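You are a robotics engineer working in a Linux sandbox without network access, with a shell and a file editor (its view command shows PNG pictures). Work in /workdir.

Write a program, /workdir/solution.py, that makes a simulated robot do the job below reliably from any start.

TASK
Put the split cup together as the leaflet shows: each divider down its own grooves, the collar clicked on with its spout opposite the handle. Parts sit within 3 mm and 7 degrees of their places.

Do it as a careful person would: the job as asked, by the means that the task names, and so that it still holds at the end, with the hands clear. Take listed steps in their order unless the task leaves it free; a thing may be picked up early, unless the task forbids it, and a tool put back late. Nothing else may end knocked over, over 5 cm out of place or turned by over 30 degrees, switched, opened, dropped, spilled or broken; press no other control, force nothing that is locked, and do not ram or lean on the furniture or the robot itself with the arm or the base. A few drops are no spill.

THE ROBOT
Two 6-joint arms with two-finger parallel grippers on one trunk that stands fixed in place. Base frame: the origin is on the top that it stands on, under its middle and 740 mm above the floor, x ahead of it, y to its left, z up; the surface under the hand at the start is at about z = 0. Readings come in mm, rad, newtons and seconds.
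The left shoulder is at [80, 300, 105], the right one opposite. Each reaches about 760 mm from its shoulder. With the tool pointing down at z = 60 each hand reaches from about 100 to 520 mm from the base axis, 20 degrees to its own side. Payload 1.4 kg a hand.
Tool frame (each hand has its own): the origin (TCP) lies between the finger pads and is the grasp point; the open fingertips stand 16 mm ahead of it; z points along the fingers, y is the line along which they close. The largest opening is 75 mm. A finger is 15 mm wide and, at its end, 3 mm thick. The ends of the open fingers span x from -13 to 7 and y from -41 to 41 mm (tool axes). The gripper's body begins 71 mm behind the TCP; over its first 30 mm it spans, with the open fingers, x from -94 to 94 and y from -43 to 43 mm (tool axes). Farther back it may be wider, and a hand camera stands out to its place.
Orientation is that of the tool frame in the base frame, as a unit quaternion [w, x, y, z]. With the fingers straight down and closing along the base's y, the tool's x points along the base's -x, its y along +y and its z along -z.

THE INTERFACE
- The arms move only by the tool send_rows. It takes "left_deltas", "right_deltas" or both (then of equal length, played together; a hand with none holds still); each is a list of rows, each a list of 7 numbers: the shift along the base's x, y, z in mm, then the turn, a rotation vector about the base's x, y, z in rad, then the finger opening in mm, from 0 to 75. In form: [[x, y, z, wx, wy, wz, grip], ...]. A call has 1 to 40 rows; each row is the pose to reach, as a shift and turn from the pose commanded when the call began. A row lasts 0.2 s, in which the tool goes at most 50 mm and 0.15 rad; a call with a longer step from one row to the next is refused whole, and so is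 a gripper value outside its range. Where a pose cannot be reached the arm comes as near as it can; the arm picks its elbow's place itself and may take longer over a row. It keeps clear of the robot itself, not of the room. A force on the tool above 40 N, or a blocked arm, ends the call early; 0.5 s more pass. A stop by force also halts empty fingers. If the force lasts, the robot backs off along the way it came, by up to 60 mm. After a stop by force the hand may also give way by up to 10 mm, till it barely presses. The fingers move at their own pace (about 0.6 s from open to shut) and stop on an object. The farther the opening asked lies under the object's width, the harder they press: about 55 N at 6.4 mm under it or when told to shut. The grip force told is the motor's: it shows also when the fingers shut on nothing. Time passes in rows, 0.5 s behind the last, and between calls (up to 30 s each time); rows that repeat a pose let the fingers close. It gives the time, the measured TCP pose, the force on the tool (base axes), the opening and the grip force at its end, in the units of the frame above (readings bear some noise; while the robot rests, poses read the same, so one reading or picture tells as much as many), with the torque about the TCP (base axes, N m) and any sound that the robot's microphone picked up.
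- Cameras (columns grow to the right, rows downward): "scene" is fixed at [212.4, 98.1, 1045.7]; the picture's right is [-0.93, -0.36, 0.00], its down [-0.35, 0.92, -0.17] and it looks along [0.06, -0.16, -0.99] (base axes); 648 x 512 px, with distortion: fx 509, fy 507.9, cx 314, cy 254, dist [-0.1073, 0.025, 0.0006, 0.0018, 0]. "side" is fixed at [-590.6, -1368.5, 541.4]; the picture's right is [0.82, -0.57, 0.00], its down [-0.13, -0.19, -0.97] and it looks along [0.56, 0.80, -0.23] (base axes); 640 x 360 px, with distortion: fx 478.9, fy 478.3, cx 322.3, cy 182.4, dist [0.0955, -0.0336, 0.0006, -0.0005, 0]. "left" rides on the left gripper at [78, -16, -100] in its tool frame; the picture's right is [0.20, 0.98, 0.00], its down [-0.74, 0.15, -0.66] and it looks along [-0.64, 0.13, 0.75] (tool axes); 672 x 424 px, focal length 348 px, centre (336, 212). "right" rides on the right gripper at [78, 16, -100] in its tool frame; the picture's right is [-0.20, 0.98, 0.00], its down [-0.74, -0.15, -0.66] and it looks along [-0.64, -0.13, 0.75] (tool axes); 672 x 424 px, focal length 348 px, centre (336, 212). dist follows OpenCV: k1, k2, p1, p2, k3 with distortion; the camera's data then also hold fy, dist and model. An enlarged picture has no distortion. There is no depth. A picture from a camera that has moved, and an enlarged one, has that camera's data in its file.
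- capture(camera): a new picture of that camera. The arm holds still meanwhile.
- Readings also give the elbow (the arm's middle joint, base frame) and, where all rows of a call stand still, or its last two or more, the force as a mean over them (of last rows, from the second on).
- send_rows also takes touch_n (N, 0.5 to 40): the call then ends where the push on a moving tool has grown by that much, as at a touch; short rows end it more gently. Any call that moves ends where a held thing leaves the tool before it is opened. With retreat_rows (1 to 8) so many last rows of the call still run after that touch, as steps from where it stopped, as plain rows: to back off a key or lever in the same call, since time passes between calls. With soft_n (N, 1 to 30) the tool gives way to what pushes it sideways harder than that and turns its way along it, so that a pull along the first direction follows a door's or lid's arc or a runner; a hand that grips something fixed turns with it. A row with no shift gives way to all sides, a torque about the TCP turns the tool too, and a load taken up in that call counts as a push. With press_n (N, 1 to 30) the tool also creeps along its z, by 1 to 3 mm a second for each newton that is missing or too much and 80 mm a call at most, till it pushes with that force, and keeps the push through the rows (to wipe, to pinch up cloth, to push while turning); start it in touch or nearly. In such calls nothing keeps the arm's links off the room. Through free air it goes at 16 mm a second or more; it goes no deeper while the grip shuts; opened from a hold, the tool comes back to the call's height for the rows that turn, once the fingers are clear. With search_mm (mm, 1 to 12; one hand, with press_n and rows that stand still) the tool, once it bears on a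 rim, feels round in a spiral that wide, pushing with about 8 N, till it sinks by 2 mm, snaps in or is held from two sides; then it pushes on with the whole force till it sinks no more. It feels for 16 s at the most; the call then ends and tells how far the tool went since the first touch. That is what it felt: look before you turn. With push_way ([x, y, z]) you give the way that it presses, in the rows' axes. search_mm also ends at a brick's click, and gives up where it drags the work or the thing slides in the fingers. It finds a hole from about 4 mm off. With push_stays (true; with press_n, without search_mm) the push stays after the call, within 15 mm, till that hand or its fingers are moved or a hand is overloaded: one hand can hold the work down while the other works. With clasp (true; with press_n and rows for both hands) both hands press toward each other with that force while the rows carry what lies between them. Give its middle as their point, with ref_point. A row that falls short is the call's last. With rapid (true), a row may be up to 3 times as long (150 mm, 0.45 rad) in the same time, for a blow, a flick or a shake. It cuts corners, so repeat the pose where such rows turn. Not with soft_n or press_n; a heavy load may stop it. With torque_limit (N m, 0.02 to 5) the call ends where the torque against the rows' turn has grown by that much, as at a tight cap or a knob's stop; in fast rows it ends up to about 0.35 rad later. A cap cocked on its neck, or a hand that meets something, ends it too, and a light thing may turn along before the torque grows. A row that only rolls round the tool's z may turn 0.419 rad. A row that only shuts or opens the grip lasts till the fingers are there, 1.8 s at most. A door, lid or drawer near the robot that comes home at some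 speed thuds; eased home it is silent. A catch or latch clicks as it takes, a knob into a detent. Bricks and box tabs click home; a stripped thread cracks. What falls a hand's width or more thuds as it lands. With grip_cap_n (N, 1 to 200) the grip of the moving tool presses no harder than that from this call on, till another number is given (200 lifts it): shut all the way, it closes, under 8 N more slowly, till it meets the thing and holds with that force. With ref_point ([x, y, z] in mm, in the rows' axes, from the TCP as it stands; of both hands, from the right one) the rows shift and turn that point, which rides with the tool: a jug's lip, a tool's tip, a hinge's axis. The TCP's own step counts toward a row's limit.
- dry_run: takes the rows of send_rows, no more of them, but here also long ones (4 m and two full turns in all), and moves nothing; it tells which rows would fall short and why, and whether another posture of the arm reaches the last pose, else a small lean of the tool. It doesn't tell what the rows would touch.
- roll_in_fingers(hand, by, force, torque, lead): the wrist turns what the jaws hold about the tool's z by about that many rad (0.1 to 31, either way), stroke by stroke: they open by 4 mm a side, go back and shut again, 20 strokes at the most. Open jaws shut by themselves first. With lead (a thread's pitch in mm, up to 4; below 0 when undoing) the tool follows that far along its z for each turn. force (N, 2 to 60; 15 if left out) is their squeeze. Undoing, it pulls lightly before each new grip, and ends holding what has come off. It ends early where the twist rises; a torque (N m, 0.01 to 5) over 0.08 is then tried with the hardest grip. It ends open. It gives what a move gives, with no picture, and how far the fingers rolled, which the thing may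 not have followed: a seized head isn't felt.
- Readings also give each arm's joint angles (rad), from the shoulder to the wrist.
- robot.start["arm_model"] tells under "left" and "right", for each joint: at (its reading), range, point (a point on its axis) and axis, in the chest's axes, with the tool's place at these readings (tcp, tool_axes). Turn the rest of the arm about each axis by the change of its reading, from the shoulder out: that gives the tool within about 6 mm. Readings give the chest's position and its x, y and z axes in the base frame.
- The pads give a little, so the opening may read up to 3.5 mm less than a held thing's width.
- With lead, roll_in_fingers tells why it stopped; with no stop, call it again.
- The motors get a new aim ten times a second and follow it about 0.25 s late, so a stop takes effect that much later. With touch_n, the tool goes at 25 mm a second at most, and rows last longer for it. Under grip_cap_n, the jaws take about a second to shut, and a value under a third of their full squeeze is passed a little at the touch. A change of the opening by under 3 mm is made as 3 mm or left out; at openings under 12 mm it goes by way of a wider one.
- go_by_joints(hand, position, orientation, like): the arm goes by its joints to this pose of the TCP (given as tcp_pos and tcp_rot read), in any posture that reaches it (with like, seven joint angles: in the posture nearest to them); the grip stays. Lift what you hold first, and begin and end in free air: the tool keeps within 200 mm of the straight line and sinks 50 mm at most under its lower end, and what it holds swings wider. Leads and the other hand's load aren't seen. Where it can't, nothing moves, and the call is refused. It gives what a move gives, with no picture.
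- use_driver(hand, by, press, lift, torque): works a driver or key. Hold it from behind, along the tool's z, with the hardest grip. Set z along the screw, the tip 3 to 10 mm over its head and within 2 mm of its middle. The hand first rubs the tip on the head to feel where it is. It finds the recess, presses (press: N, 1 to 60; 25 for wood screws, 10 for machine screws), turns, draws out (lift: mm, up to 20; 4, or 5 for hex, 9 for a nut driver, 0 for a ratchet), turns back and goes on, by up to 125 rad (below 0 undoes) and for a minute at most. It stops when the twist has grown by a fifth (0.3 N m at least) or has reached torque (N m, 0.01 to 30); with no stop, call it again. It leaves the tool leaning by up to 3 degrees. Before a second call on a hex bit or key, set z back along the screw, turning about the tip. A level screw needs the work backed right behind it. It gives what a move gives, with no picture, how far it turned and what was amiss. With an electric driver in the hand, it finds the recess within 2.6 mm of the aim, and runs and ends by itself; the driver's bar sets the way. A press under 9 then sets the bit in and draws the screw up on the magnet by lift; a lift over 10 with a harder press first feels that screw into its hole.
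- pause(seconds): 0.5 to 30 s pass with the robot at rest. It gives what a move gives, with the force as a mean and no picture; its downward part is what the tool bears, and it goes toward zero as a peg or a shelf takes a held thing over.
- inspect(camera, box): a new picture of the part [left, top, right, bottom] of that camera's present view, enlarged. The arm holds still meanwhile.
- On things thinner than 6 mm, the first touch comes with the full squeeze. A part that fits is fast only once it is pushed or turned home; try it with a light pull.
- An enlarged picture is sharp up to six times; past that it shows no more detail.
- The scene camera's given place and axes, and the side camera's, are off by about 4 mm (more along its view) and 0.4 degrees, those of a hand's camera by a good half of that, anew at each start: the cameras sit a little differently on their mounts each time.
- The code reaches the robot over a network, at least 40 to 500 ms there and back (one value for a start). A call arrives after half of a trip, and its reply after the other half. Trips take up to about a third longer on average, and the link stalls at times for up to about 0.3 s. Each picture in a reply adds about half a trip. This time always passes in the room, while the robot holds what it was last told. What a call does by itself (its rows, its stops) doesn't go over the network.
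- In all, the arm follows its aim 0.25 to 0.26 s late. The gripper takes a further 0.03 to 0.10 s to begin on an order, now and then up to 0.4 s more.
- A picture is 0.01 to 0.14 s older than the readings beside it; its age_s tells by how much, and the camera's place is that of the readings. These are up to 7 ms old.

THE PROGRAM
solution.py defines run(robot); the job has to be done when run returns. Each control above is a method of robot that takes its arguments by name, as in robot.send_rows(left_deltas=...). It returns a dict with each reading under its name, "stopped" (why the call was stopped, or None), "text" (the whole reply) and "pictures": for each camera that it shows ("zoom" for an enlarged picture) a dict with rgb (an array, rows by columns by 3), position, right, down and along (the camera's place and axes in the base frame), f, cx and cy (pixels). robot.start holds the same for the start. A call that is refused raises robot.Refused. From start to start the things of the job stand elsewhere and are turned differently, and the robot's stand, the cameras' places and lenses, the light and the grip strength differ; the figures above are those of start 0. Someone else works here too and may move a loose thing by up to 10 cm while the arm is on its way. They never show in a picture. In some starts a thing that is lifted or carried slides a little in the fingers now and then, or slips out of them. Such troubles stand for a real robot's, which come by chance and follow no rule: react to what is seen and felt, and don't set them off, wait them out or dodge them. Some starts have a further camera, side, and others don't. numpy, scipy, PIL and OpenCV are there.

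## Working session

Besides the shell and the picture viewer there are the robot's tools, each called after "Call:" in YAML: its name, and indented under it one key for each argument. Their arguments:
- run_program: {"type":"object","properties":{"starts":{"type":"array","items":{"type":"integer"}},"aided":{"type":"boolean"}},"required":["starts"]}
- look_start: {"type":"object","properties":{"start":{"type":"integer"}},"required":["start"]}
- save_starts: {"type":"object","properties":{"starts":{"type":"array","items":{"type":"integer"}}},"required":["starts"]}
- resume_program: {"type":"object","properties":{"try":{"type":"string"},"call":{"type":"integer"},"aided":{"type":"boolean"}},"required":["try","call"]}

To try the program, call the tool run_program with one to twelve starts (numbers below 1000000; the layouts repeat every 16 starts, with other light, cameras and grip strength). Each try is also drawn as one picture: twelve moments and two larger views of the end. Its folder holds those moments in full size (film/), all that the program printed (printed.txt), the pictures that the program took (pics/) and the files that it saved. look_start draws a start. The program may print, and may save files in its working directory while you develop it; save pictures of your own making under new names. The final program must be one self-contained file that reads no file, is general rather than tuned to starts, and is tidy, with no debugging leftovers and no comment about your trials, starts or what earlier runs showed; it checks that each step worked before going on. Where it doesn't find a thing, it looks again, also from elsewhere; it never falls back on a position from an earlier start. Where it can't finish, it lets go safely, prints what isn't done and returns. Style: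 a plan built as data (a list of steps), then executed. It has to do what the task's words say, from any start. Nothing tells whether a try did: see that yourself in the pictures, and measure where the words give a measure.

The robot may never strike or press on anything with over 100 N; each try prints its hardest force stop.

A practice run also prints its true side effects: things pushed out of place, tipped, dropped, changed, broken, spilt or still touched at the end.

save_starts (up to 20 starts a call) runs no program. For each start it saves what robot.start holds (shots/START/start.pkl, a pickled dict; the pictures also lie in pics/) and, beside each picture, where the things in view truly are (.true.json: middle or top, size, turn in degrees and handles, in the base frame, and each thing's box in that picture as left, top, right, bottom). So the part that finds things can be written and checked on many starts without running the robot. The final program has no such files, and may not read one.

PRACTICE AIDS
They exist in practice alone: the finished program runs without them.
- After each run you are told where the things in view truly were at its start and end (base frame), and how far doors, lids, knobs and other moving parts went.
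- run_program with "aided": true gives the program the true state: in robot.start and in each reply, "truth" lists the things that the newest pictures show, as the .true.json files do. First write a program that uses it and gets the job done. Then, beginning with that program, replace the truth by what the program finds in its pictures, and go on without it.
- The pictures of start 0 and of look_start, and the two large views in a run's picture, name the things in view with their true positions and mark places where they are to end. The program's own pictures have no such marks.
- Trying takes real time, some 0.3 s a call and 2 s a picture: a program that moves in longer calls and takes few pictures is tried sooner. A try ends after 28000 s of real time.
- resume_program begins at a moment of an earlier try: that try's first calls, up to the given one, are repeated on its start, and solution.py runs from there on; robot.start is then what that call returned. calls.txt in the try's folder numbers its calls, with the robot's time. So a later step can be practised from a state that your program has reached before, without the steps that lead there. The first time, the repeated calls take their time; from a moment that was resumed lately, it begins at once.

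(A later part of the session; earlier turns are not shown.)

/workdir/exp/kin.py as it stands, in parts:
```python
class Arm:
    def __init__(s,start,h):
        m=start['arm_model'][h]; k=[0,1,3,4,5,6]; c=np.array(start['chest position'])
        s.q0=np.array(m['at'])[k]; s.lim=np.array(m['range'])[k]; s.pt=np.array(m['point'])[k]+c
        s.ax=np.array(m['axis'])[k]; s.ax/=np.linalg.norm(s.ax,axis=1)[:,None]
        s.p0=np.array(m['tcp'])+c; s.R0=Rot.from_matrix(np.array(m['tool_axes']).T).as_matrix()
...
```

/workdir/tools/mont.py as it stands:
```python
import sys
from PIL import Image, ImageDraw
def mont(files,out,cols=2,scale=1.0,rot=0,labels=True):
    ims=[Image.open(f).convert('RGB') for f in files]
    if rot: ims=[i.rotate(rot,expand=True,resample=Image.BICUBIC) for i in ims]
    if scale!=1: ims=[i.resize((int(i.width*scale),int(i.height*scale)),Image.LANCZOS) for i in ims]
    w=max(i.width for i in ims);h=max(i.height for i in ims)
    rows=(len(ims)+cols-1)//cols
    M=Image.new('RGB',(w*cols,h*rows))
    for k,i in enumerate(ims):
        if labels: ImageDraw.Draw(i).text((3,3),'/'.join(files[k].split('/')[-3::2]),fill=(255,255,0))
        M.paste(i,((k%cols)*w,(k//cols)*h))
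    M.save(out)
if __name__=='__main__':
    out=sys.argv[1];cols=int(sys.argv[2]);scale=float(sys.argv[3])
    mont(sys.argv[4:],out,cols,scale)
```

View /workdir/v/a.png

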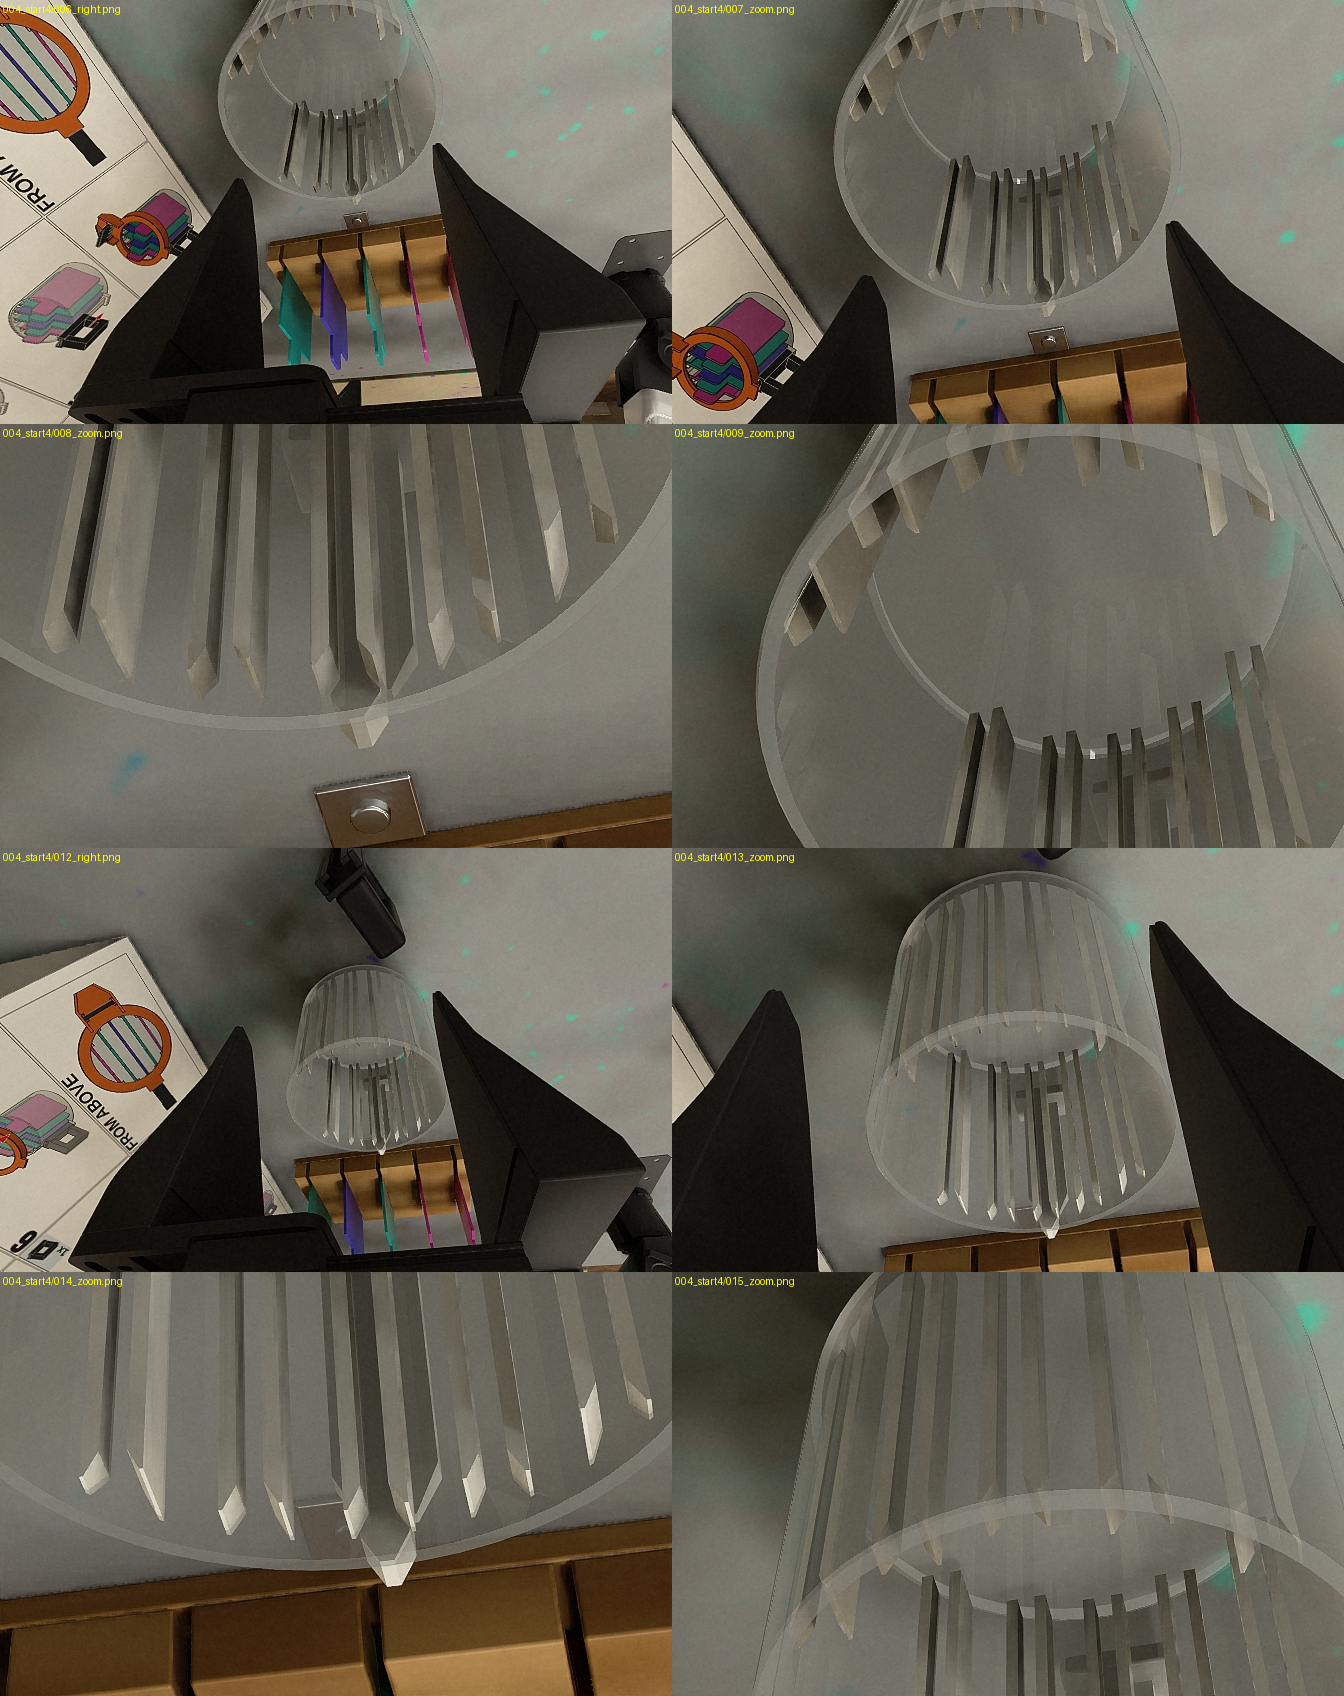

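View /workdir/v/b.png

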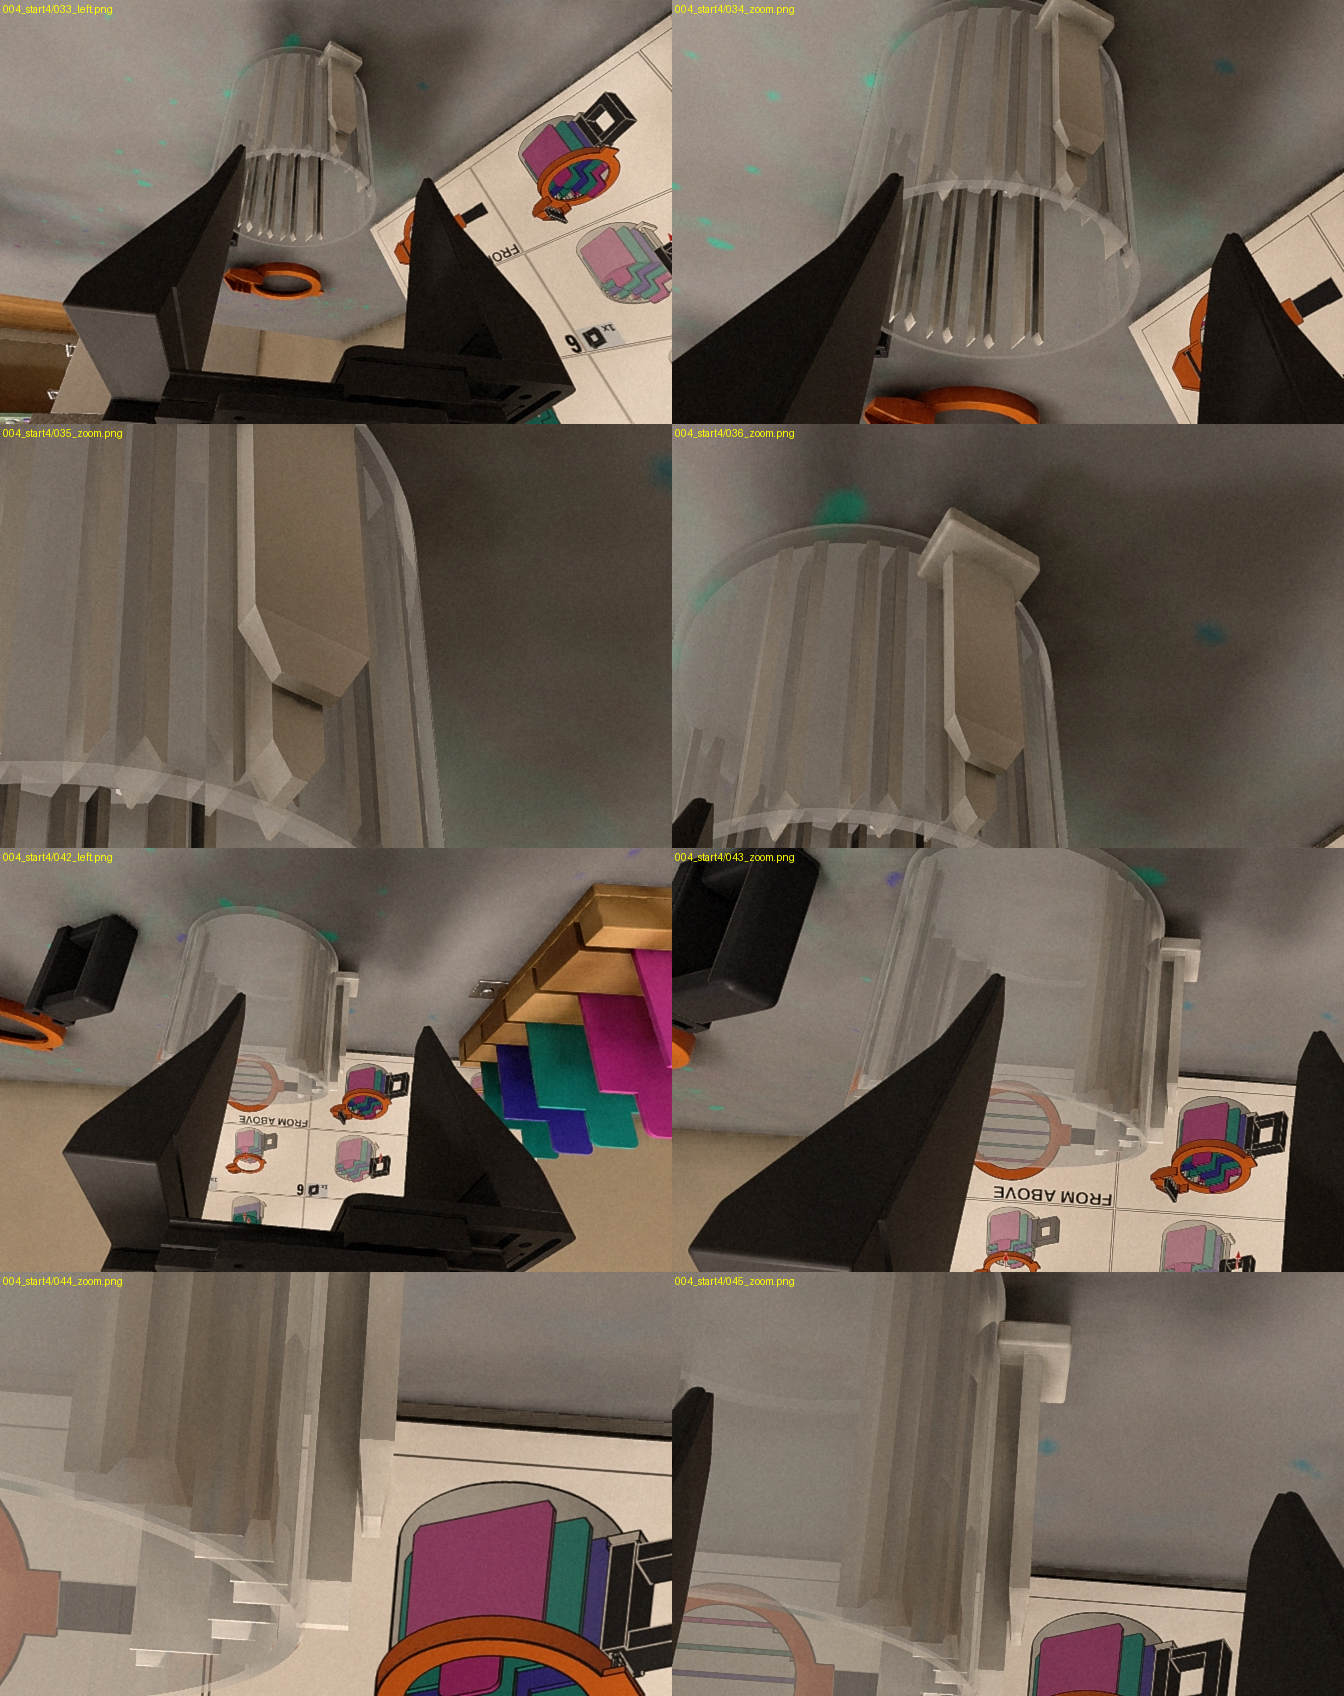

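View /workdir/v/c.png

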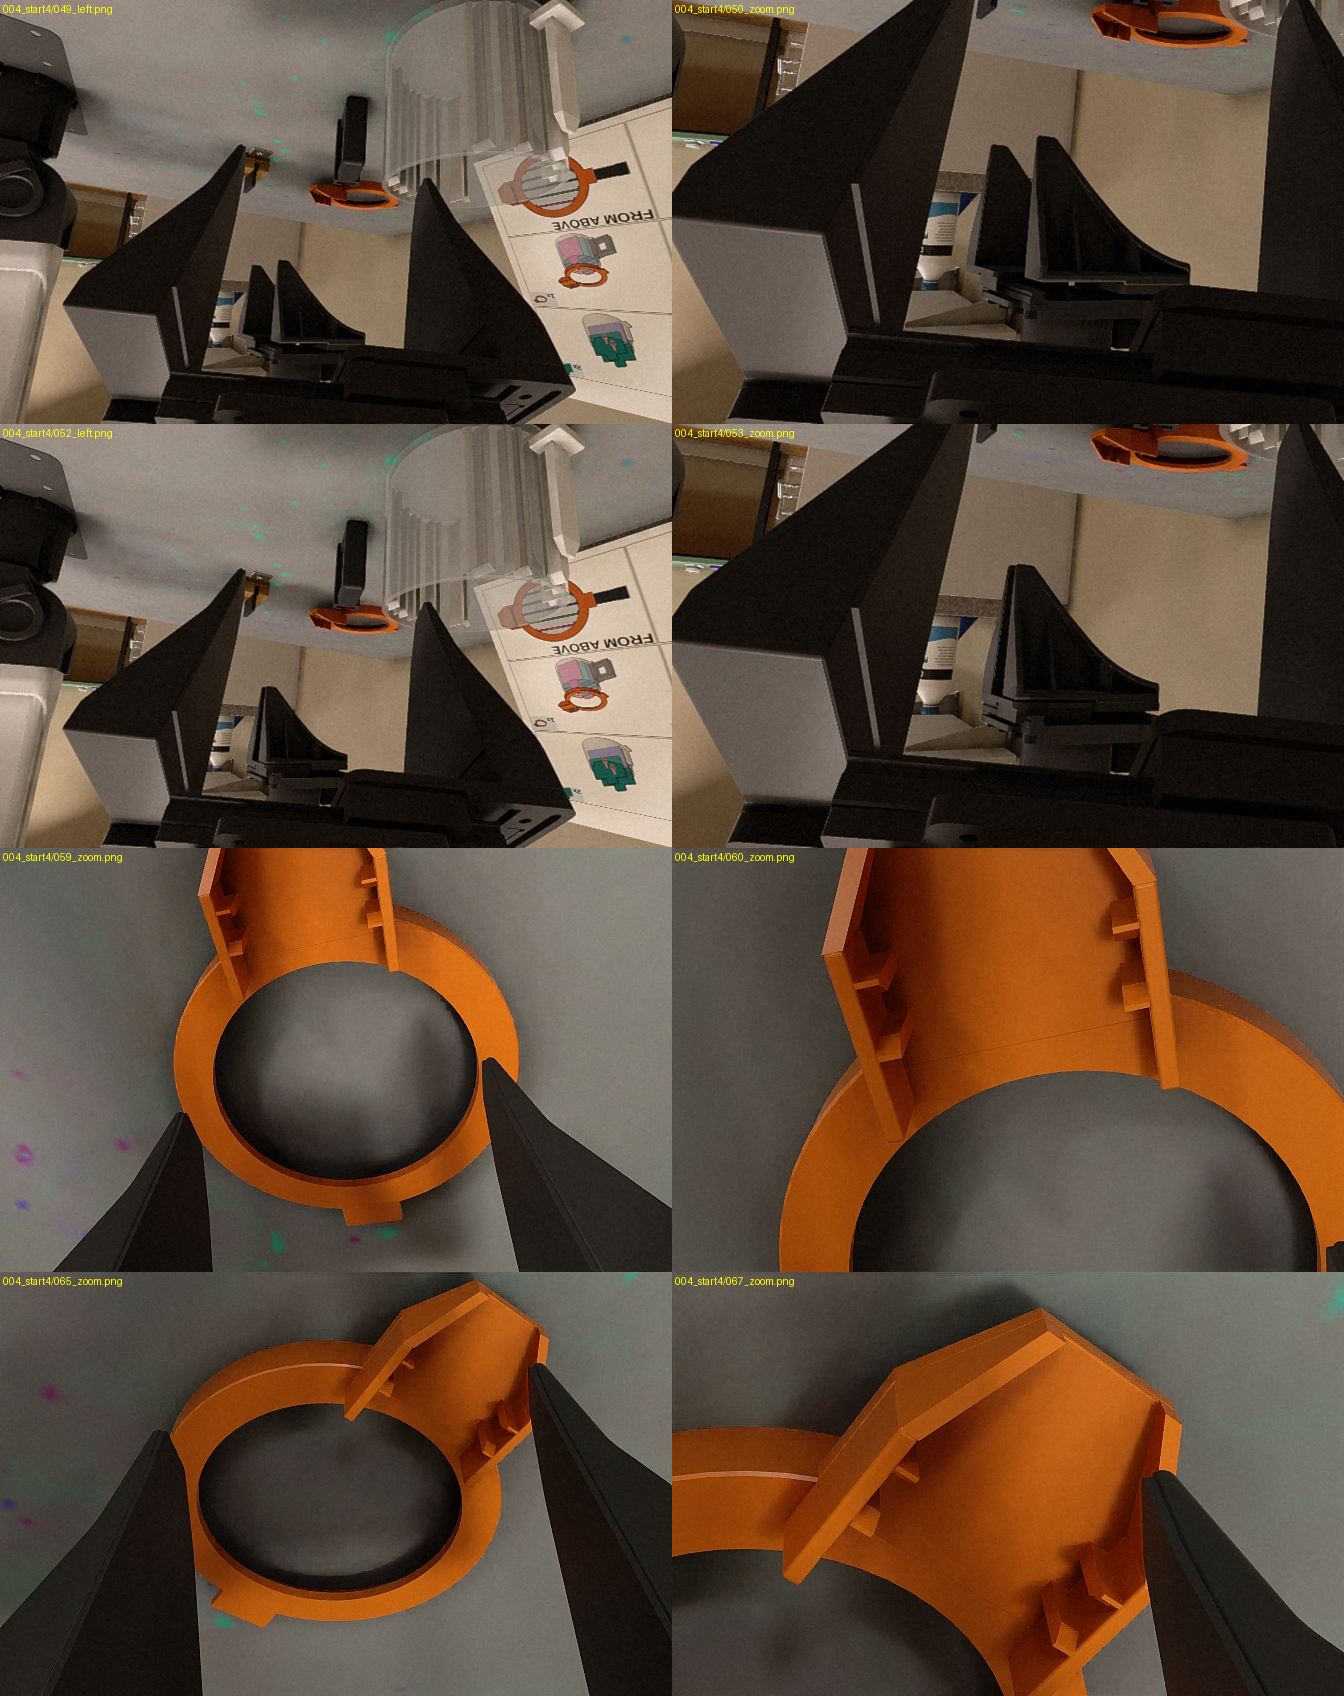

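```bash
cd /workdir
mkdir -p src; cat > src/a_geom.py <<'E'
"""Puts the split cup together: dividers, handle, collar and comb, in the leaflet's order."""
import cv2
import numpy as np
from scipy.spatial import ConvexHull
from scipy.spatial.transform import Rotation

# ---------------------------------------------------------------- poses (4 x 4, mm)


def turn(vector):
    return cv2.Rodrigues(np.asarray(vector, float))[0]


def turn_of(matrix):
    return Rotation.from_matrix(matrix).as_rotvec()


def pose(place=(0, 0, 0), axes=None):
    result = np.eye(4)
    result[:3, 3] = place
    if axes is not None:
        result[:3, :3] = axes
    return result


def upright(x, y, z, yaw):
    return pose((x, y, z), turn((0, 0, yaw)))


def inv(frame):
    return pose(-frame[:3, :3].T @ frame[:3, 3], frame[:3, :3].T)


def apply(frame, points):
    return np.asarray(points, float) @ frame[:3, :3].T + frame[:3, 3]


def yaw_of(frame):
    return np.arctan2(frame[1, 0], frame[0, 0])


def tilt_of(frame):
    return np.arccos(np.clip(frame[2, 2], -1, 1))


def wrap(angle):
    return (angle + np.pi) % (2 * np.pi) - np.pi


def unit(vectors):
    return vectors / np.maximum(np.linalg.norm(vectors, axis=-1, keepdims=True), 1e-9)


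def gap(first, second):
    """Shift and turn that lead from the first pose to the second."""
    return second[:3, 3] - first[:3, 3], turn_of(second[:3, :3] @ first[:3, :3].T)


def moved(frame, shift=(0, 0, 0), spin=(0, 0, 0)):
    return pose(frame[:3, 3] + shift, turn(spin) @ frame[:3, :3])


E
cat > src/b_shape.py <<'E'
# ---------------------------------------------------------------- edge models


def box(xs, ys, zs):
    return np.array([(x, y, z) for x in xs for y in ys for z in zs], float)


def mirrored(points, axis):
    result = np.array(points, float)
    result[:, axis] *= -1
    return result


def ring_pieces(inner, outer, zs, count=24):
    angles = np.linspace(0, 2 * np.pi, count + 1)
    inner = inner / np.cos(np.pi / count)
    return [np.array([(r * np.cos(a), r * np.sin(a), z) for r in (inner, outer) for a in pair for z in zs])
            for pair in zip(angles, angles[1:])]


def circle(radius, z, count=72):
    angles = np.linspace(0, 2 * np.pi, count + 1)
    return np.c_[radius * np.cos(angles), radius * np.sin(angles), np.full(count + 1, z)]


class Solid:
    """A union of convex pieces, for telling what it contains and what it hides."""

    def __init__(self, pieces):
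        self.pieces = [np.asarray(piece, float) for piece in pieces]
        planes = [np.unique(ConvexHull(piece).equations.round(5) + 0.0, axis=0) for piece in self.pieces]
        self.planes = np.vstack(planes).astype(np.float32)
        self.first = np.cumsum([0] + [len(p) for p in planes[:-1]])

    def heights(self, points):
        return np.asarray(points, np.float32) @ self.planes[:, :3].T + self.planes[:, 3]

    def distance(self, points):
        return np.maximum.reduceat(self.heights(points), self.first, axis=1).min(axis=1)

    def hides(self, points, eye, margin=-0.08):
        start, end = self.heights(points) - margin, self.heights([eye]) - margin
        rate = end - start
        crossing = -start / np.where(np.abs(rate) < 1e-6, 1e-6, rate)
        enters = np.maximum.reduceat(np.where(rate <= -1e-6, crossing, 0), self.first, axis=1)
        leaves = np.minimum.reduceat(np.where(rate > -1e-6, crossing, 1), self.first, axis=1)
        return (np.minimum(leaves, 1) > np.maximum(enters, 0)).any(axis=1)


def hull_edges(piece):
    hull = ConvexHull(piece)
    for face, corners in enumerate(hull.simplices):
        for k, other in enumerate(hull.neighbors[face]):
            if other > face and hull.equations[face, :3] @ hull.equations[other, :3] < 0.985:
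                yield piece[np.delete(corners, k)]


class Shape:
    """Points along the edges of a part. Pieces give edges and hide; fillers only hide; lines only show."""

    def __init__(self, pieces=(), lines=(), fillers=(), spacing=2.0, counts=None):
        self.solid = Solid([*pieces, *fillers])
        edges = [edge for piece in self.solid.pieces[:len(pieces)] for edge in hull_edges(piece)]
        points, ways = self.sampled(edges, spacing, counts)
        self.keep = self.sharp(points, ways) if counts is None else counts.keep
        self.counts = self.last
        more, more_ways = self.sampled([pair for line in lines for pair in zip(line, line[1:])], spacing, None)
        self.points = np.vstack([points[self.keep], more])
        self.ways = np.vstack([ways[self.keep], more_ways])
        self.middle = (self.points.min(axis=0) + self.points.max(axis=0)) / 2

    def sampled(self, edges, spacing, counts):
        points, ways = [np.zeros((0, 3))], [np.zeros((0, 3))]
        self.last = []
        for a, b in edges:
            a, b = np.asarray(a, float), np.asarray(b, float)
            count = int(round(np.linalg.norm(b - a) / spacing))
            self.last.append(count)
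            points.append(a + np.outer((np.arange(count) + 0.5) / max(count, 1), b - a))
            ways.append(np.tile(unit(b - a), (count, 1)))
        return np.vstack(points), np.vstack(ways)

    def sharp(self, points, ways):
        """Drops what lies inside the part or on a seam between two of its pieces."""
        across = unit(np.cross(ways, (0.31, 0.53, 0.79)))
        up = np.cross(ways, across)
        angles = np.linspace(0, 2 * np.pi, 36, endpoint=False)
        filled = np.mean([self.solid.distance(points + 0.25 * (np.cos(a) * across + np.sin(a) * up)) < 1e-3
                          for a in angles], axis=0)
        return (np.abs(filled - 0.5) > 0.04) & (filled < 0.9)


E
cat > src/c_view.py <<'E'
# ---------------------------------------------------------------- pictures and fitting


class View:
    """A picture with its camera."""

    def __init__(self, picture):
        self.rgb = np.ascontiguousarray(picture['rgb'])
        axes = np.array([picture['right'], picture['down'], picture['along']], float).T
        self.frame = pose(picture['position'], Rotation.from_matrix(axes).as_matrix())
        self.focal = np.array([picture['f'], picture.get('fy', picture['f'])])
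        self.centre = np.array([picture['cx'], picture['cy']]) - PIXEL_MIDDLE
        self.dist = np.array(picture.get('dist', np.zeros(5)), float)
        self.size = np.array(self.rgb.shape[1::-1])
        self.tones = cv2.GaussianBlur(np.sqrt(self.rgb.astype(np.float32) + 4) * 16, (0, 0), 0.8)

    @property
    def eye(self):
        return self.frame[:3, 3]

    def project(self, points):
        local = apply(inv(self.frame), points)
        flat = local[..., :2] / np.maximum(local[..., 2:], 1.0)
        if self.dist.any():
            k1, k2, p1, p2, k3 = self.dist
            x, y = flat[..., 0], flat[..., 1]
            r2 = np.minimum(x * x + y * y, 1.2)
            gain = 1 + r2 * (k1 + r2 * (k2 + r2 * k3))
            flat = np.stack([x * gain + 2 * p1 * x * y + p2 * (r2 + 2 * x * x),
                             y * gain + p1 * (r2 + 2 * y * y) + 2 * p2 * x * y], axis=-1)
        return flat * self.focal + self.centre

    def on_level(self, pixels, z):
        """Where the rays through these pixels meet the height z."""
        flat = (np.asarray(pixels, float).reshape(-1, 2) - self.centre) / self.focal
        flat = cv2.undistortPoints(flat[:, None], np.eye(3), self.dist)[:, 0]
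        rays = np.c_[flat, np.ones(len(flat))] @ self.frame[:3, :3].T
        return self.eye + rays * ((z - self.eye[2]) / rays[:, 2:])

    def within(self, pixels, margin=0):
        return ((pixels >= margin) & (pixels <= self.size - 1 - margin)).all(axis=-1)

    def scale(self, point):
        """Pixels to a millimetre at that point."""
        return self.focal[0] / max((point - self.eye) @ self.frame[:3, 2], 1.0)


PIXEL_MIDDLE = 0.5


def sample(image, pixels):
    pixels = pixels.astype(np.float32)
    return cv2.remap(image, pixels[..., 0], pixels[..., 1], cv2.INTER_LINEAR, borderMode=cv2.BORDER_REPLICATE)


def outline(view, shape, frame, covers=()):
    """The edge points of a shape that the view shows: their indices, pixels and normals in the picture."""
    points = apply(frame, shape.points)
    pixels = view.project(points)
    ways = view.project(points + shape.ways @ frame[:3, :3].T * 0.1) - pixels
    lengthwise = np.linalg.norm(ways, axis=1) > 0.025 * view.scale(apply(frame, shape.middle))
    seen = np.flatnonzero(view.within(pixels, 3) & lengthwise)
    for solid, place, margin in [(shape.solid, frame, -0.08), *covers]:
        if len(seen):
            seen = seen[~solid.hides(apply(inv(place), points[seen]), apply(inv(place), view.eye), margin)]
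    ways = unit(ways[seen])
    return seen, pixels[seen], np.c_[-ways[:, 1], ways[:, 0]]


def edges_across(view, pixels, normals, reach):
    """Offsets and strengths of the steps in colour along each normal."""
    offsets = np.arange(-reach - 2, reach + 3, dtype=np.float32)
    along = np.c_[normals[:, 1], -normals[:, 0]]
    lines = pixels[:, None] + offsets[None, :, None] * normals[:, None]
    profile = np.mean([sample(view.tones, lines + k * along[:, None]) for k in (-3, -1.5, 0, 1.5, 3)], axis=0)
    slope = np.linalg.norm(profile[:, 2:] - profile[:, :-2], axis=2) / 2
    before, here, after = slope[:, :-2], slope[:, 1:-1], slope[:, 2:]
    peak = (here > before) & (here >= after)
    fine = 0.5 * (before - after) / np.minimum(before - 2 * here + after, -1e-6)
    strength = np.where(peak, here ** 2 / (here ** 2 + EDGE_CONTRAST ** 2), 0)
    return offsets[2:-2] + np.where(peak, fine, 0), strength ** 2


EDGE_CONTRAST = 3.0


def fit(views, shape, frame, spread, covers=(), blur=(2.0, 1.0, 0.5, 0.3), prior=None):
    """Moves a shape onto the edges in the views. Spread is how far it may lie from the prior pose: along
    x, y, z in mm and about them in rad. Blur is the stages' tolerance in mm. Gives the pose and the share
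    of its edges that were found."""
    prior = frame if prior is None else prior
    stiffness = np.diag(1 / np.square(spread))
    share = 0.0
    for width in blur:
        found = []
        for view in views:
            seen, pixels, normals = outline(view, shape, frame, covers)
            if len(seen) > 8:
                sigma = max(width * view.scale(apply(frame, shape.middle)), 0.7)
                offsets, strength = edges_across(view, pixels, normals, int(3 * sigma + 2))
                found.append((view, shape.points[seen], pixels, normals, sigma, offsets, strength))
        if not found:
            return frame, 0.0
        for _ in range(8):
            middle = apply(frame, shape.middle)
            pull = np.r_[apply(prior, shape.middle) - middle, gap(frame, prior)[1]]
            matrix, vector, shares = stiffness.copy(), stiffness @ pull, []
            for view, local, pixels, normals, sigma, offsets, strength in found:
                points = apply(frame, local)
                now = view.project(points)
                misses = offsets - ((now - pixels) * normals).sum(axis=1)[:, None]
                weights = strength * np.exp(-0.5 * (misses / sigma) ** 2)
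                total = weights.sum(axis=1)
                trust = total / (total + 0.1)
                miss = (weights * misses).sum(axis=1) / np.maximum(total, 1e-9)
                rates = np.stack([((view.project(points + 0.01 * axis) - now) * normals).sum(axis=1) * 100
                                  for axis in np.eye(3)], axis=1)
                rates = np.c_[rates, np.cross(points - middle, rates)]
                weighted = rates * (trust / (2 * sigma ** 2))[:, None]
                matrix += weighted.T @ rates
                vector += weighted.T @ miss
                shares.append(trust)
            step = np.linalg.solve(matrix, vector)
            frame = pose(middle + step[:3], turn(step[3:])) @ pose(-middle) @ frame
            share = np.concatenate(shares).mean()
    return frame, share


E
cat > tools/dev.py <<'E'
import glob,json,pickle,os,time
for f in sorted(glob.glob('/workdir/src/[a-f]_*.py')): exec(compile(open(f).read(),f,'exec'))
np.set_printoptions(precision=2,suppress=True,linewidth=200)
def loadpic(f):
    f=f[:-4] if f.endswith('.png') else f
    d=json.load(open(f+'.json')); d['rgb']=cv2.imread(f+'.png')[:,:,::-1].copy(); return d
def V(f): return View(loadpic(f))
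def draw(view,items,s=1,crop=None,covers=(),gamma=1):
    im=view.rgb[:,:,::-1].copy()
    if gamma!=1: im=(255*(im/255.)**gamma).astype(np.uint8)
    im=cv2.resize(im,None,fx=s,fy=s,interpolation=cv2.INTER_CUBIC)
    cols=[(0,255,255),(255,0,255),(0,255,0),(255,255,0),(0,0,255)]
    for k,(sh,T) in enumerate(items):
        _,px,n=outline(view,sh,T,covers)
        for p,m in zip((px+.5)*s-.5,n):
            t=np.array([m[1],-m[0]])*1.2
            cv2.line(im,tuple(((p-t)*16).astype(int)),tuple(((p+t)*16).astype(int)),cols[k%5],1,cv2.LINE_AA,4)
    if crop is not None: im=im[int(crop[1]*s):int(crop[3]*s),int(crop[0]*s):int(crop[2]*s)]
    return im
def grid(ims,out,cols=2):
    h=max(i.shape[0] for i in ims);w=max(i.shape[1] for i in ims);r=(len(ims)+cols-1)//cols
    M=np.zeros((h*r,w*cols,3),np.uint8)
    for k,i in enumerate(ims): M[k//cols*h:k//cols*h+i.shape[0],k%cols*w:k%cols*w+i.shape[1]]=i
    cv2.imwrite(out,M)
def show(T): return f"{T[:3,3]} yaw {np.degrees(yaw_of(T)):.2f} tilt {np.degrees([T[0,2],T[1,2]])}"
E
python3 - <<'E'
exec(open('tools/dev.py').read())
# rectify the scene zoom of the cup at rim height
v=V('runs/001_start0/pics/007_zoom')
ims=[]
for z in (90,):
    x,y=np.meshgrid(np.arange(-70,70,1/7),np.arange(80,-65,-1/7))
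    im=sample(v.rgb,v.project(np.stack([338+x,-60+y,z+0*x],-1)))[:,:,::-1].copy()
    im=np.clip((im.astype(float)-70)*1.9,0,255).astype(np.uint8)
    for k in range(0,141,10):
        cv2.line(im,(k*7,0),(k*7,8),(0,255,255));cv2.putText(im,str(k-70),(k*7,20),0,.4,(0,255,255))
        cv2.line(im,(0,k*7),(8,k*7),(0,255,255));cv2.putText(im,str(80-k),(10,k*7),0,.4,(0,255,255))
    ims.append(im)
grid(ims,'v/a.png',1)
E
```

```text
(no output)
```

View /workdir/v/a.png

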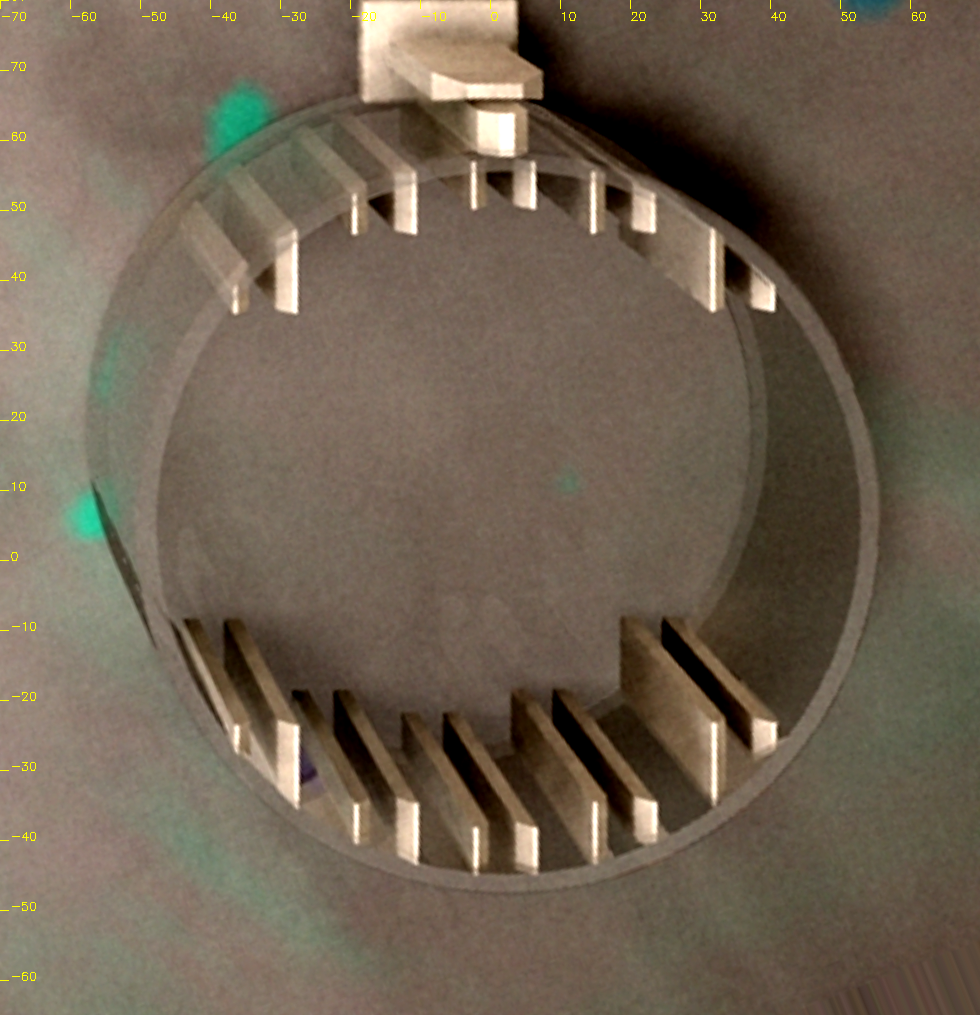

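```bash
cd /workdir; python3 - <<'E'
s=open('src/b_shape.py').read()
i=s.index('class Shape:')
s=s[:i]+'''class Shape:
    """Points along the edges of a part. Pieces give edges and hide; fillers only hide; lines only show."""

    def __init__(self, pieces=(), lines=(), fillers=(), spacing=2.0):
        self.solid = Solid([*pieces, *fillers])
        points, ways = spaced([edge for piece in self.solid.pieces[:len(pieces)] for edge in hull_edges(piece)], spacing)
        keep = self.sharp(points, ways)
        more, more_ways = spaced([pair for line in lines for pair in zip(line, line[1:])], spacing)
        outside = self.solid.distance(more) > -0.1 if len(more) else []
        self.points = np.vstack([points[keep], more[outside]])
        self.ways = np.vstack([ways[keep], more_ways[outside]])
        self.middle = (self.points.min(axis=0) + self.points.max(axis=0)) / 2

    def sharp(self, points, ways):
        """Drops what lies inside the part or on a seam between two of its pieces."""
        across = unit(np.cross(ways, (0.31, 0.53, 0.79)))
        up = np.cross(ways, across)
        angles = np.linspace(0, 2 * np.pi, 36, endpoint=False)
        filled = np.mean([self.solid.distance(points + 0.25 * (np.cos(a) * across + np.sin(a) * up)) < 1e-3
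                          for a in angles], axis=0)
        return (np.abs(filled - 0.5) > 0.04) & (filled < 0.9)


'''
s=s.replace('''class Shape:''','''def spaced(edges, spacing):
    points, ways = [np.zeros((0, 3))], [np.zeros((0, 3))]
    for a, b in edges:
        count = int(round(np.linalg.norm(b - a) / spacing))
        points.append(a + np.outer((np.arange(count) + 0.5) / max(count, 1), b - a))
        ways.append(np.tile(unit(b - a), (count, 1)))
    return np.vstack(points), np.vstack(ways)


class Shape:''')
open('src/b_shape.py','w').write(s)
E
cat >> src/c_view.py <<'E'
BEARINGS = 12


def edge_maps(view, shrink, slack):
    """For each bearing of a normal, how much each spot of the shrunk picture looks like such an edge."""
    tones = cv2.resize(view.tones, None, fx=1 / shrink, fy=1 / shrink, interpolation=cv2.INTER_AREA)
    dx, dy = (cv2.Sobel(tones, cv2.CV_32F, *order) / 8 for order in ((1, 0), (0, 1)))
    xx, xy, yy = (cv2.GaussianBlur((a * b).sum(axis=2), (0, 0), 0.7) for a, b in ((dx, dx), (dx, dy), (dy, dy)))
    power, bearing = np.hypot(xx - yy, 2 * xy), np.arctan2(2 * xy, xx - yy)
    strength = power / (power + EDGE_CONTRAST ** 2)
    maps = [strength * np.cos(bearing - 2 * np.pi * k / BEARINGS).clip(0) ** 3 for k in range(BEARINGS)]
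    maps = [cv2.GaussianBlur(m, (0, 0), slack) for m in maps]
    return [m - 0.7 * cv2.GaussianBlur(m, (0, 0), 4 * slack + 3) for m in maps]


def search(view, shape, frames, reach, covers=(), grain=1.5, best=4):
    """Slides each guess over the picture by up to reach mm. Gives the best as (score, guess, from, to),
    the last two being the pixels of the shape's middle."""
    scale = view.scale(apply(frames[0], shape.middle))
    shrink = max(1.0, scale * grain / 1.5)
    span = int(reach * scale / shrink) + 1
    maps = [np.pad(m, span + 1) for m in edge_maps(view, shrink, max(0.8, 0.6 * grain * scale / shrink))]
    results = []
    for frame in frames:
        _, pixels, normals = outline(view, shape, frame, covers)
        if len(pixels) < 20:
            continue
        every = len(pixels) // 500 + 1
        spots = np.round((pixels[::every] + 0.5) / shrink - 0.5).astype(int) + 1
        bins = np.round(np.arctan2(normals[::every, 1], normals[::every, 0]) / np.pi * BEARINGS).astype(int) % BEARINGS
        weights = np.bincount(bins, minlength=BEARINGS).clip(3) ** -0.5
        score = np.zeros((2 * span + 1, 2 * span + 1), np.float32)
        for (u, v), k in zip(spots, bins):
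            score += weights[k] * maps[k][v:v + 2 * span + 1, u:u + 2 * span + 1]
        score /= weights[bins].sum()
        start = view.project(apply(frame, shape.middle))
        for _ in range(2):
            v, u = np.unravel_index(score.argmax(), score.shape)
            results.append((float(score[v, u]), frame, start, start + (np.array([u, v]) - span) * shrink))
            cv2.circle(score, (int(u), int(v)), 4, -1, -1)
    return sorted(results, key=lambda result: -result[0])[:best]


def swung(view, frame, start, end):
    """The pose turned about the camera so that what showed at one pixel shows at the other."""
    a, b = (unit(view.on_level(pixel, view.eye[2] - 1)[0] - view.eye) for pixel in (start, end))
    return pose(view.eye, turn(np.cross(a, b))) @ pose(-view.eye) @ frame


def rolled(view, frame, middle, angle):
    return pose(view.eye, turn(unit(middle - view.eye) * angle)) @ pose(-view.eye) @ frame


E
cat >> tools/dev.py <<'E'
def locate(view,shape,T,reach=30,rolls=(-6,-3,0,3,6),spread=(10,10,10,.06,.06,.06),covers=()):
    m=apply(T,shape.middle)
    res=search(view,shape,[rolled(view,T,m,np.radians(a)) for a in rolls],reach,covers)
    out=[fit([view],shape,swung(view,f,a,b),spread,covers) for s,f,a,b in res]
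    return max(out,key=lambda o:o[1])
def shapefit(build,P,free,groups,blur=(1,.5,.3,.2),spacing=2.0,covers=lambda g:(),psig=1.0,fixpose=False):
    """build(P)->(pieces,lines,fillers); groups: list of [views,T]"""
    P=dict(P);P0=dict(P)
    for width in blur:
        pcs,lines,fil=build(P); sh=Shape(pcs,lines,fil,spacing)
        def verts(Q):
            a,b,_=build(Q); return np.vstack([*a,*b])
        V0=verts(P); E=[];o=0
        for pc in pcs:
            pc=np.asarray(pc,float)
            for e in hull_edges(pc): E.append([o+np.abs(pc-x).sum(1).argmin() for x in e])
            o+=len(pc)
        for l in lines:
            E+=[[o+k,o+k+1] for k in range(len(l)-1)];o+=len(l)
        E=np.array(E);A=V0[E[:,0]];D=V0[E[:,1]]-A
        t=(((sh.points[:,None]-A)*D).sum(2)/np.maximum((D*D).sum(1),1e-9)).clip(0,1)
        k=np.linalg.norm(A+t[...,None]*D-sh.points[:,None],axis=2).argmin(1);t=t[np.arange(len(k)),k][:,None]
        dV=np.array([(verts({**P,n:P[n]+.01})-V0)*100 for n in free]); dP=dV[:,E[k,0]]*(1-t)+dV[:,E[k,1]]*t
        F=[]
        for gi,g in enumerate(groups):
            for v in g[0]:
                seen,px,n=outline(v,sh,g[1],covers(g))
                if len(seen)<8: continue
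                sg=max(width*v.scale(apply(g[1],sh.middle)),.7); F.append((gi,v,seen,px,n,sg,*edges_across(v,px,n,int(3*sg+2))))
        x=np.zeros(len(free));N=len(free)+6*len(groups)
        for it in range(10):
            H=np.eye(N)*1e-2;b=np.zeros(N);H[:len(free),:len(free)]+=np.eye(len(free))/psig**2
            b[:len(free)]=(np.array([P0[n]-P[n] for n in free])-x)/psig**2;sc=[]
            pts=sh.points+np.tensordot(x,dP,1)
            for gi,v,seen,px,n,sg,off,st in F:
                T=groups[gi][1];X=apply(T,pts[seen]);now=v.project(X);m=apply(T,sh.middle)
                ms=off-((now-px)*n).sum(1)[:,None];w=st*np.exp(-.5*(ms/sg)**2);tot=w.sum(1);tr=tot/(tot+.1);miss=(w*ms).sum(1)/np.maximum(tot,1e-9)
                r=np.stack([((v.project(X+.01*a)-now)*n).sum(1)*100 for a in np.eye(3)],1)
                J=np.zeros((len(seen),N));J[:,:len(free)]=((dP[:,seen]@T[:3,:3].T)*r).sum(2).T
                J[:,len(free)+6*gi:len(free)+6*gi+6]=np.c_[r,np.cross(X-m,r)]
                W=J*(tr/(2*sg*sg))[:,None];H+=W.T@J;b+=W.T@miss;sc.append(tr.mean())
            for gi,g in enumerate(groups):
                if len(g)>2 and g[2] is not None:
                    i=len(free)+6*gi;H[i:i+6,i:i+6]+=np.diag(1/np.square(g[2]))*30
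            s=np.linalg.solve(H,b);x+=s[:len(free)]
            for gi,g in enumerate(groups):
                d=s[len(free)+6*gi:][:6];m=apply(g[1],sh.middle);g[1]=pose(m+d[:3],turn(d[3:]))@pose(-m)@g[1]
        for n,d in zip(free,x):P[n]+=d
    sd=np.sqrt(np.diag(np.linalg.inv(H)))
    print(' '.join(f"{n}={P[n]:.2f}({s:.2f})" for n,s in zip(free,sd)));print(np.array(sc))
    return P
E
cat > tools/cupfit.py <<'E'
exec(open('/workdir/tools/dev.py').read())
def cup(P):
    g=P.get;pcs=[]
    for k in range(-2,3):
        e=g('e%d'%abs(k))
        for s in(-1,1):
            y0=k*g('pitch')
            prof=[(g('gi'),g('fl')),(g('go'),g('fl')),(g('gi'),g('zs')),(g('go'),g('zt')),(g('gt'),g('zt'))]
            wall=np.sqrt((g('ri')+g('into'))**2-(y0+s*(g('gi')+g('go'))/2)**2)
            r=np.array([(x,y0+s*y,z) for x in(e,wall) for y,z in prof])
            pcs+=[r,mirrored(r,0)]
    pcs.append(np.vstack([box((-52,-g('nx')),(-g('ny'),g('ny')),(g('f1'),g('nz'))),box((-52,-g('nx')),(-g('nyt'),g('nyt')),(g('nzt'),))]))
    pcs.append(np.vstack([box((-g('hx0'),-g('hx1')),(-g('hy'),g('hy')),(g('f1'),g('hz'))),box((-g('hx0t'),-g('hx1t')),(-g('hyt'),g('hyt')),(g('hzt'),))]))
    pcs.append(box((-g('fx0'),-g('fx')),(-g('fy'),g('fy')),(g('f0'),g('f1'))))
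    return pcs,[circle(g('ro'),g('H')),circle(g('ri'),g('H')),circle(g('rb'),0)],[]
P=dict(e0=44.3,e1=40.5,e2=29.3,pitch=17,gi=2.2,go=4.6,gt=4,fl=3,zs=86,zt=92,ri=50.3,ro=52.7,rb=52.7,into=0,H=95,nx=59,ny=3.5,nz=84,nyt=1.2,nzt=90,hx0=59.5,hx1=63.5,hy=8,hz=66,hx0t=60,hx1t=62.5,hyt=4,hzt=76,fx0=52,fx=68,fy=12,f0=10,f1=15)
if __name__=='__main__':
  sh=Shape(*cup(P));T=upright(338,-60,0,-np.pi/2);print(len(sh.points))
  R='runs/004_start4/pics/';G=[];ims=[]
  for names in (['runs/001_start0/pics/007_zoom'],[R+'007_zoom',R+'008_zoom',R+'009_zoom'],[R+'013_zoom',R+'014_zoom',R+'015_zoom'],[R+'020_zoom',R+'021_zoom',R+'022_zoom'],[R+'034_zoom',R+'035_zoom',R+'036_zoom'],[R+'043_zoom',R+'044_zoom',R+'045_zoom']):
    vs=[V(n) for n in names];t=time.time()
    T1,s=locate(vs[0],sh,T);print(show(T1),s,time.time()-t);G.append([vs,T1]);ims.append(draw(vs[0],[(sh,T1)]))
  grid(ims,'v/a.png');pickle.dump([g[1] for g in G],open('/tmp/cupT.pkl','wb'))
E
python3 tools/cupfit.py
```

```text
4792
[340.34 -53.86  -1.44] yaw -90.09 tilt [-0.17 -0.04] 0.6991589477248717 0.22530889511108398
[336.73 -54.87   1.93] yaw -86.72 tilt [ 1.55 -1.26] 0.7320507324462844 0.46650171279907227
[333.   -55.48   3.2 ] yaw -87.15 tilt [ 1.52 -1.87] 0.6959193313136858 0.5924475193023682
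[332.25 -52.84   2.52] yaw -86.99 tilt [ 2.01 -1.1 ] 0.6240804682996963 0.4570004940032959
[331.29 -68.44  -2.39] yaw -90.11 tilt [3.   2.44] 0.6393164803574999 0.5546848773956299
[338.22 -61.07  -8.54] yaw -90.22 tilt [3.59 1.49] 0.4956971704758183 0.44657087326049805
```

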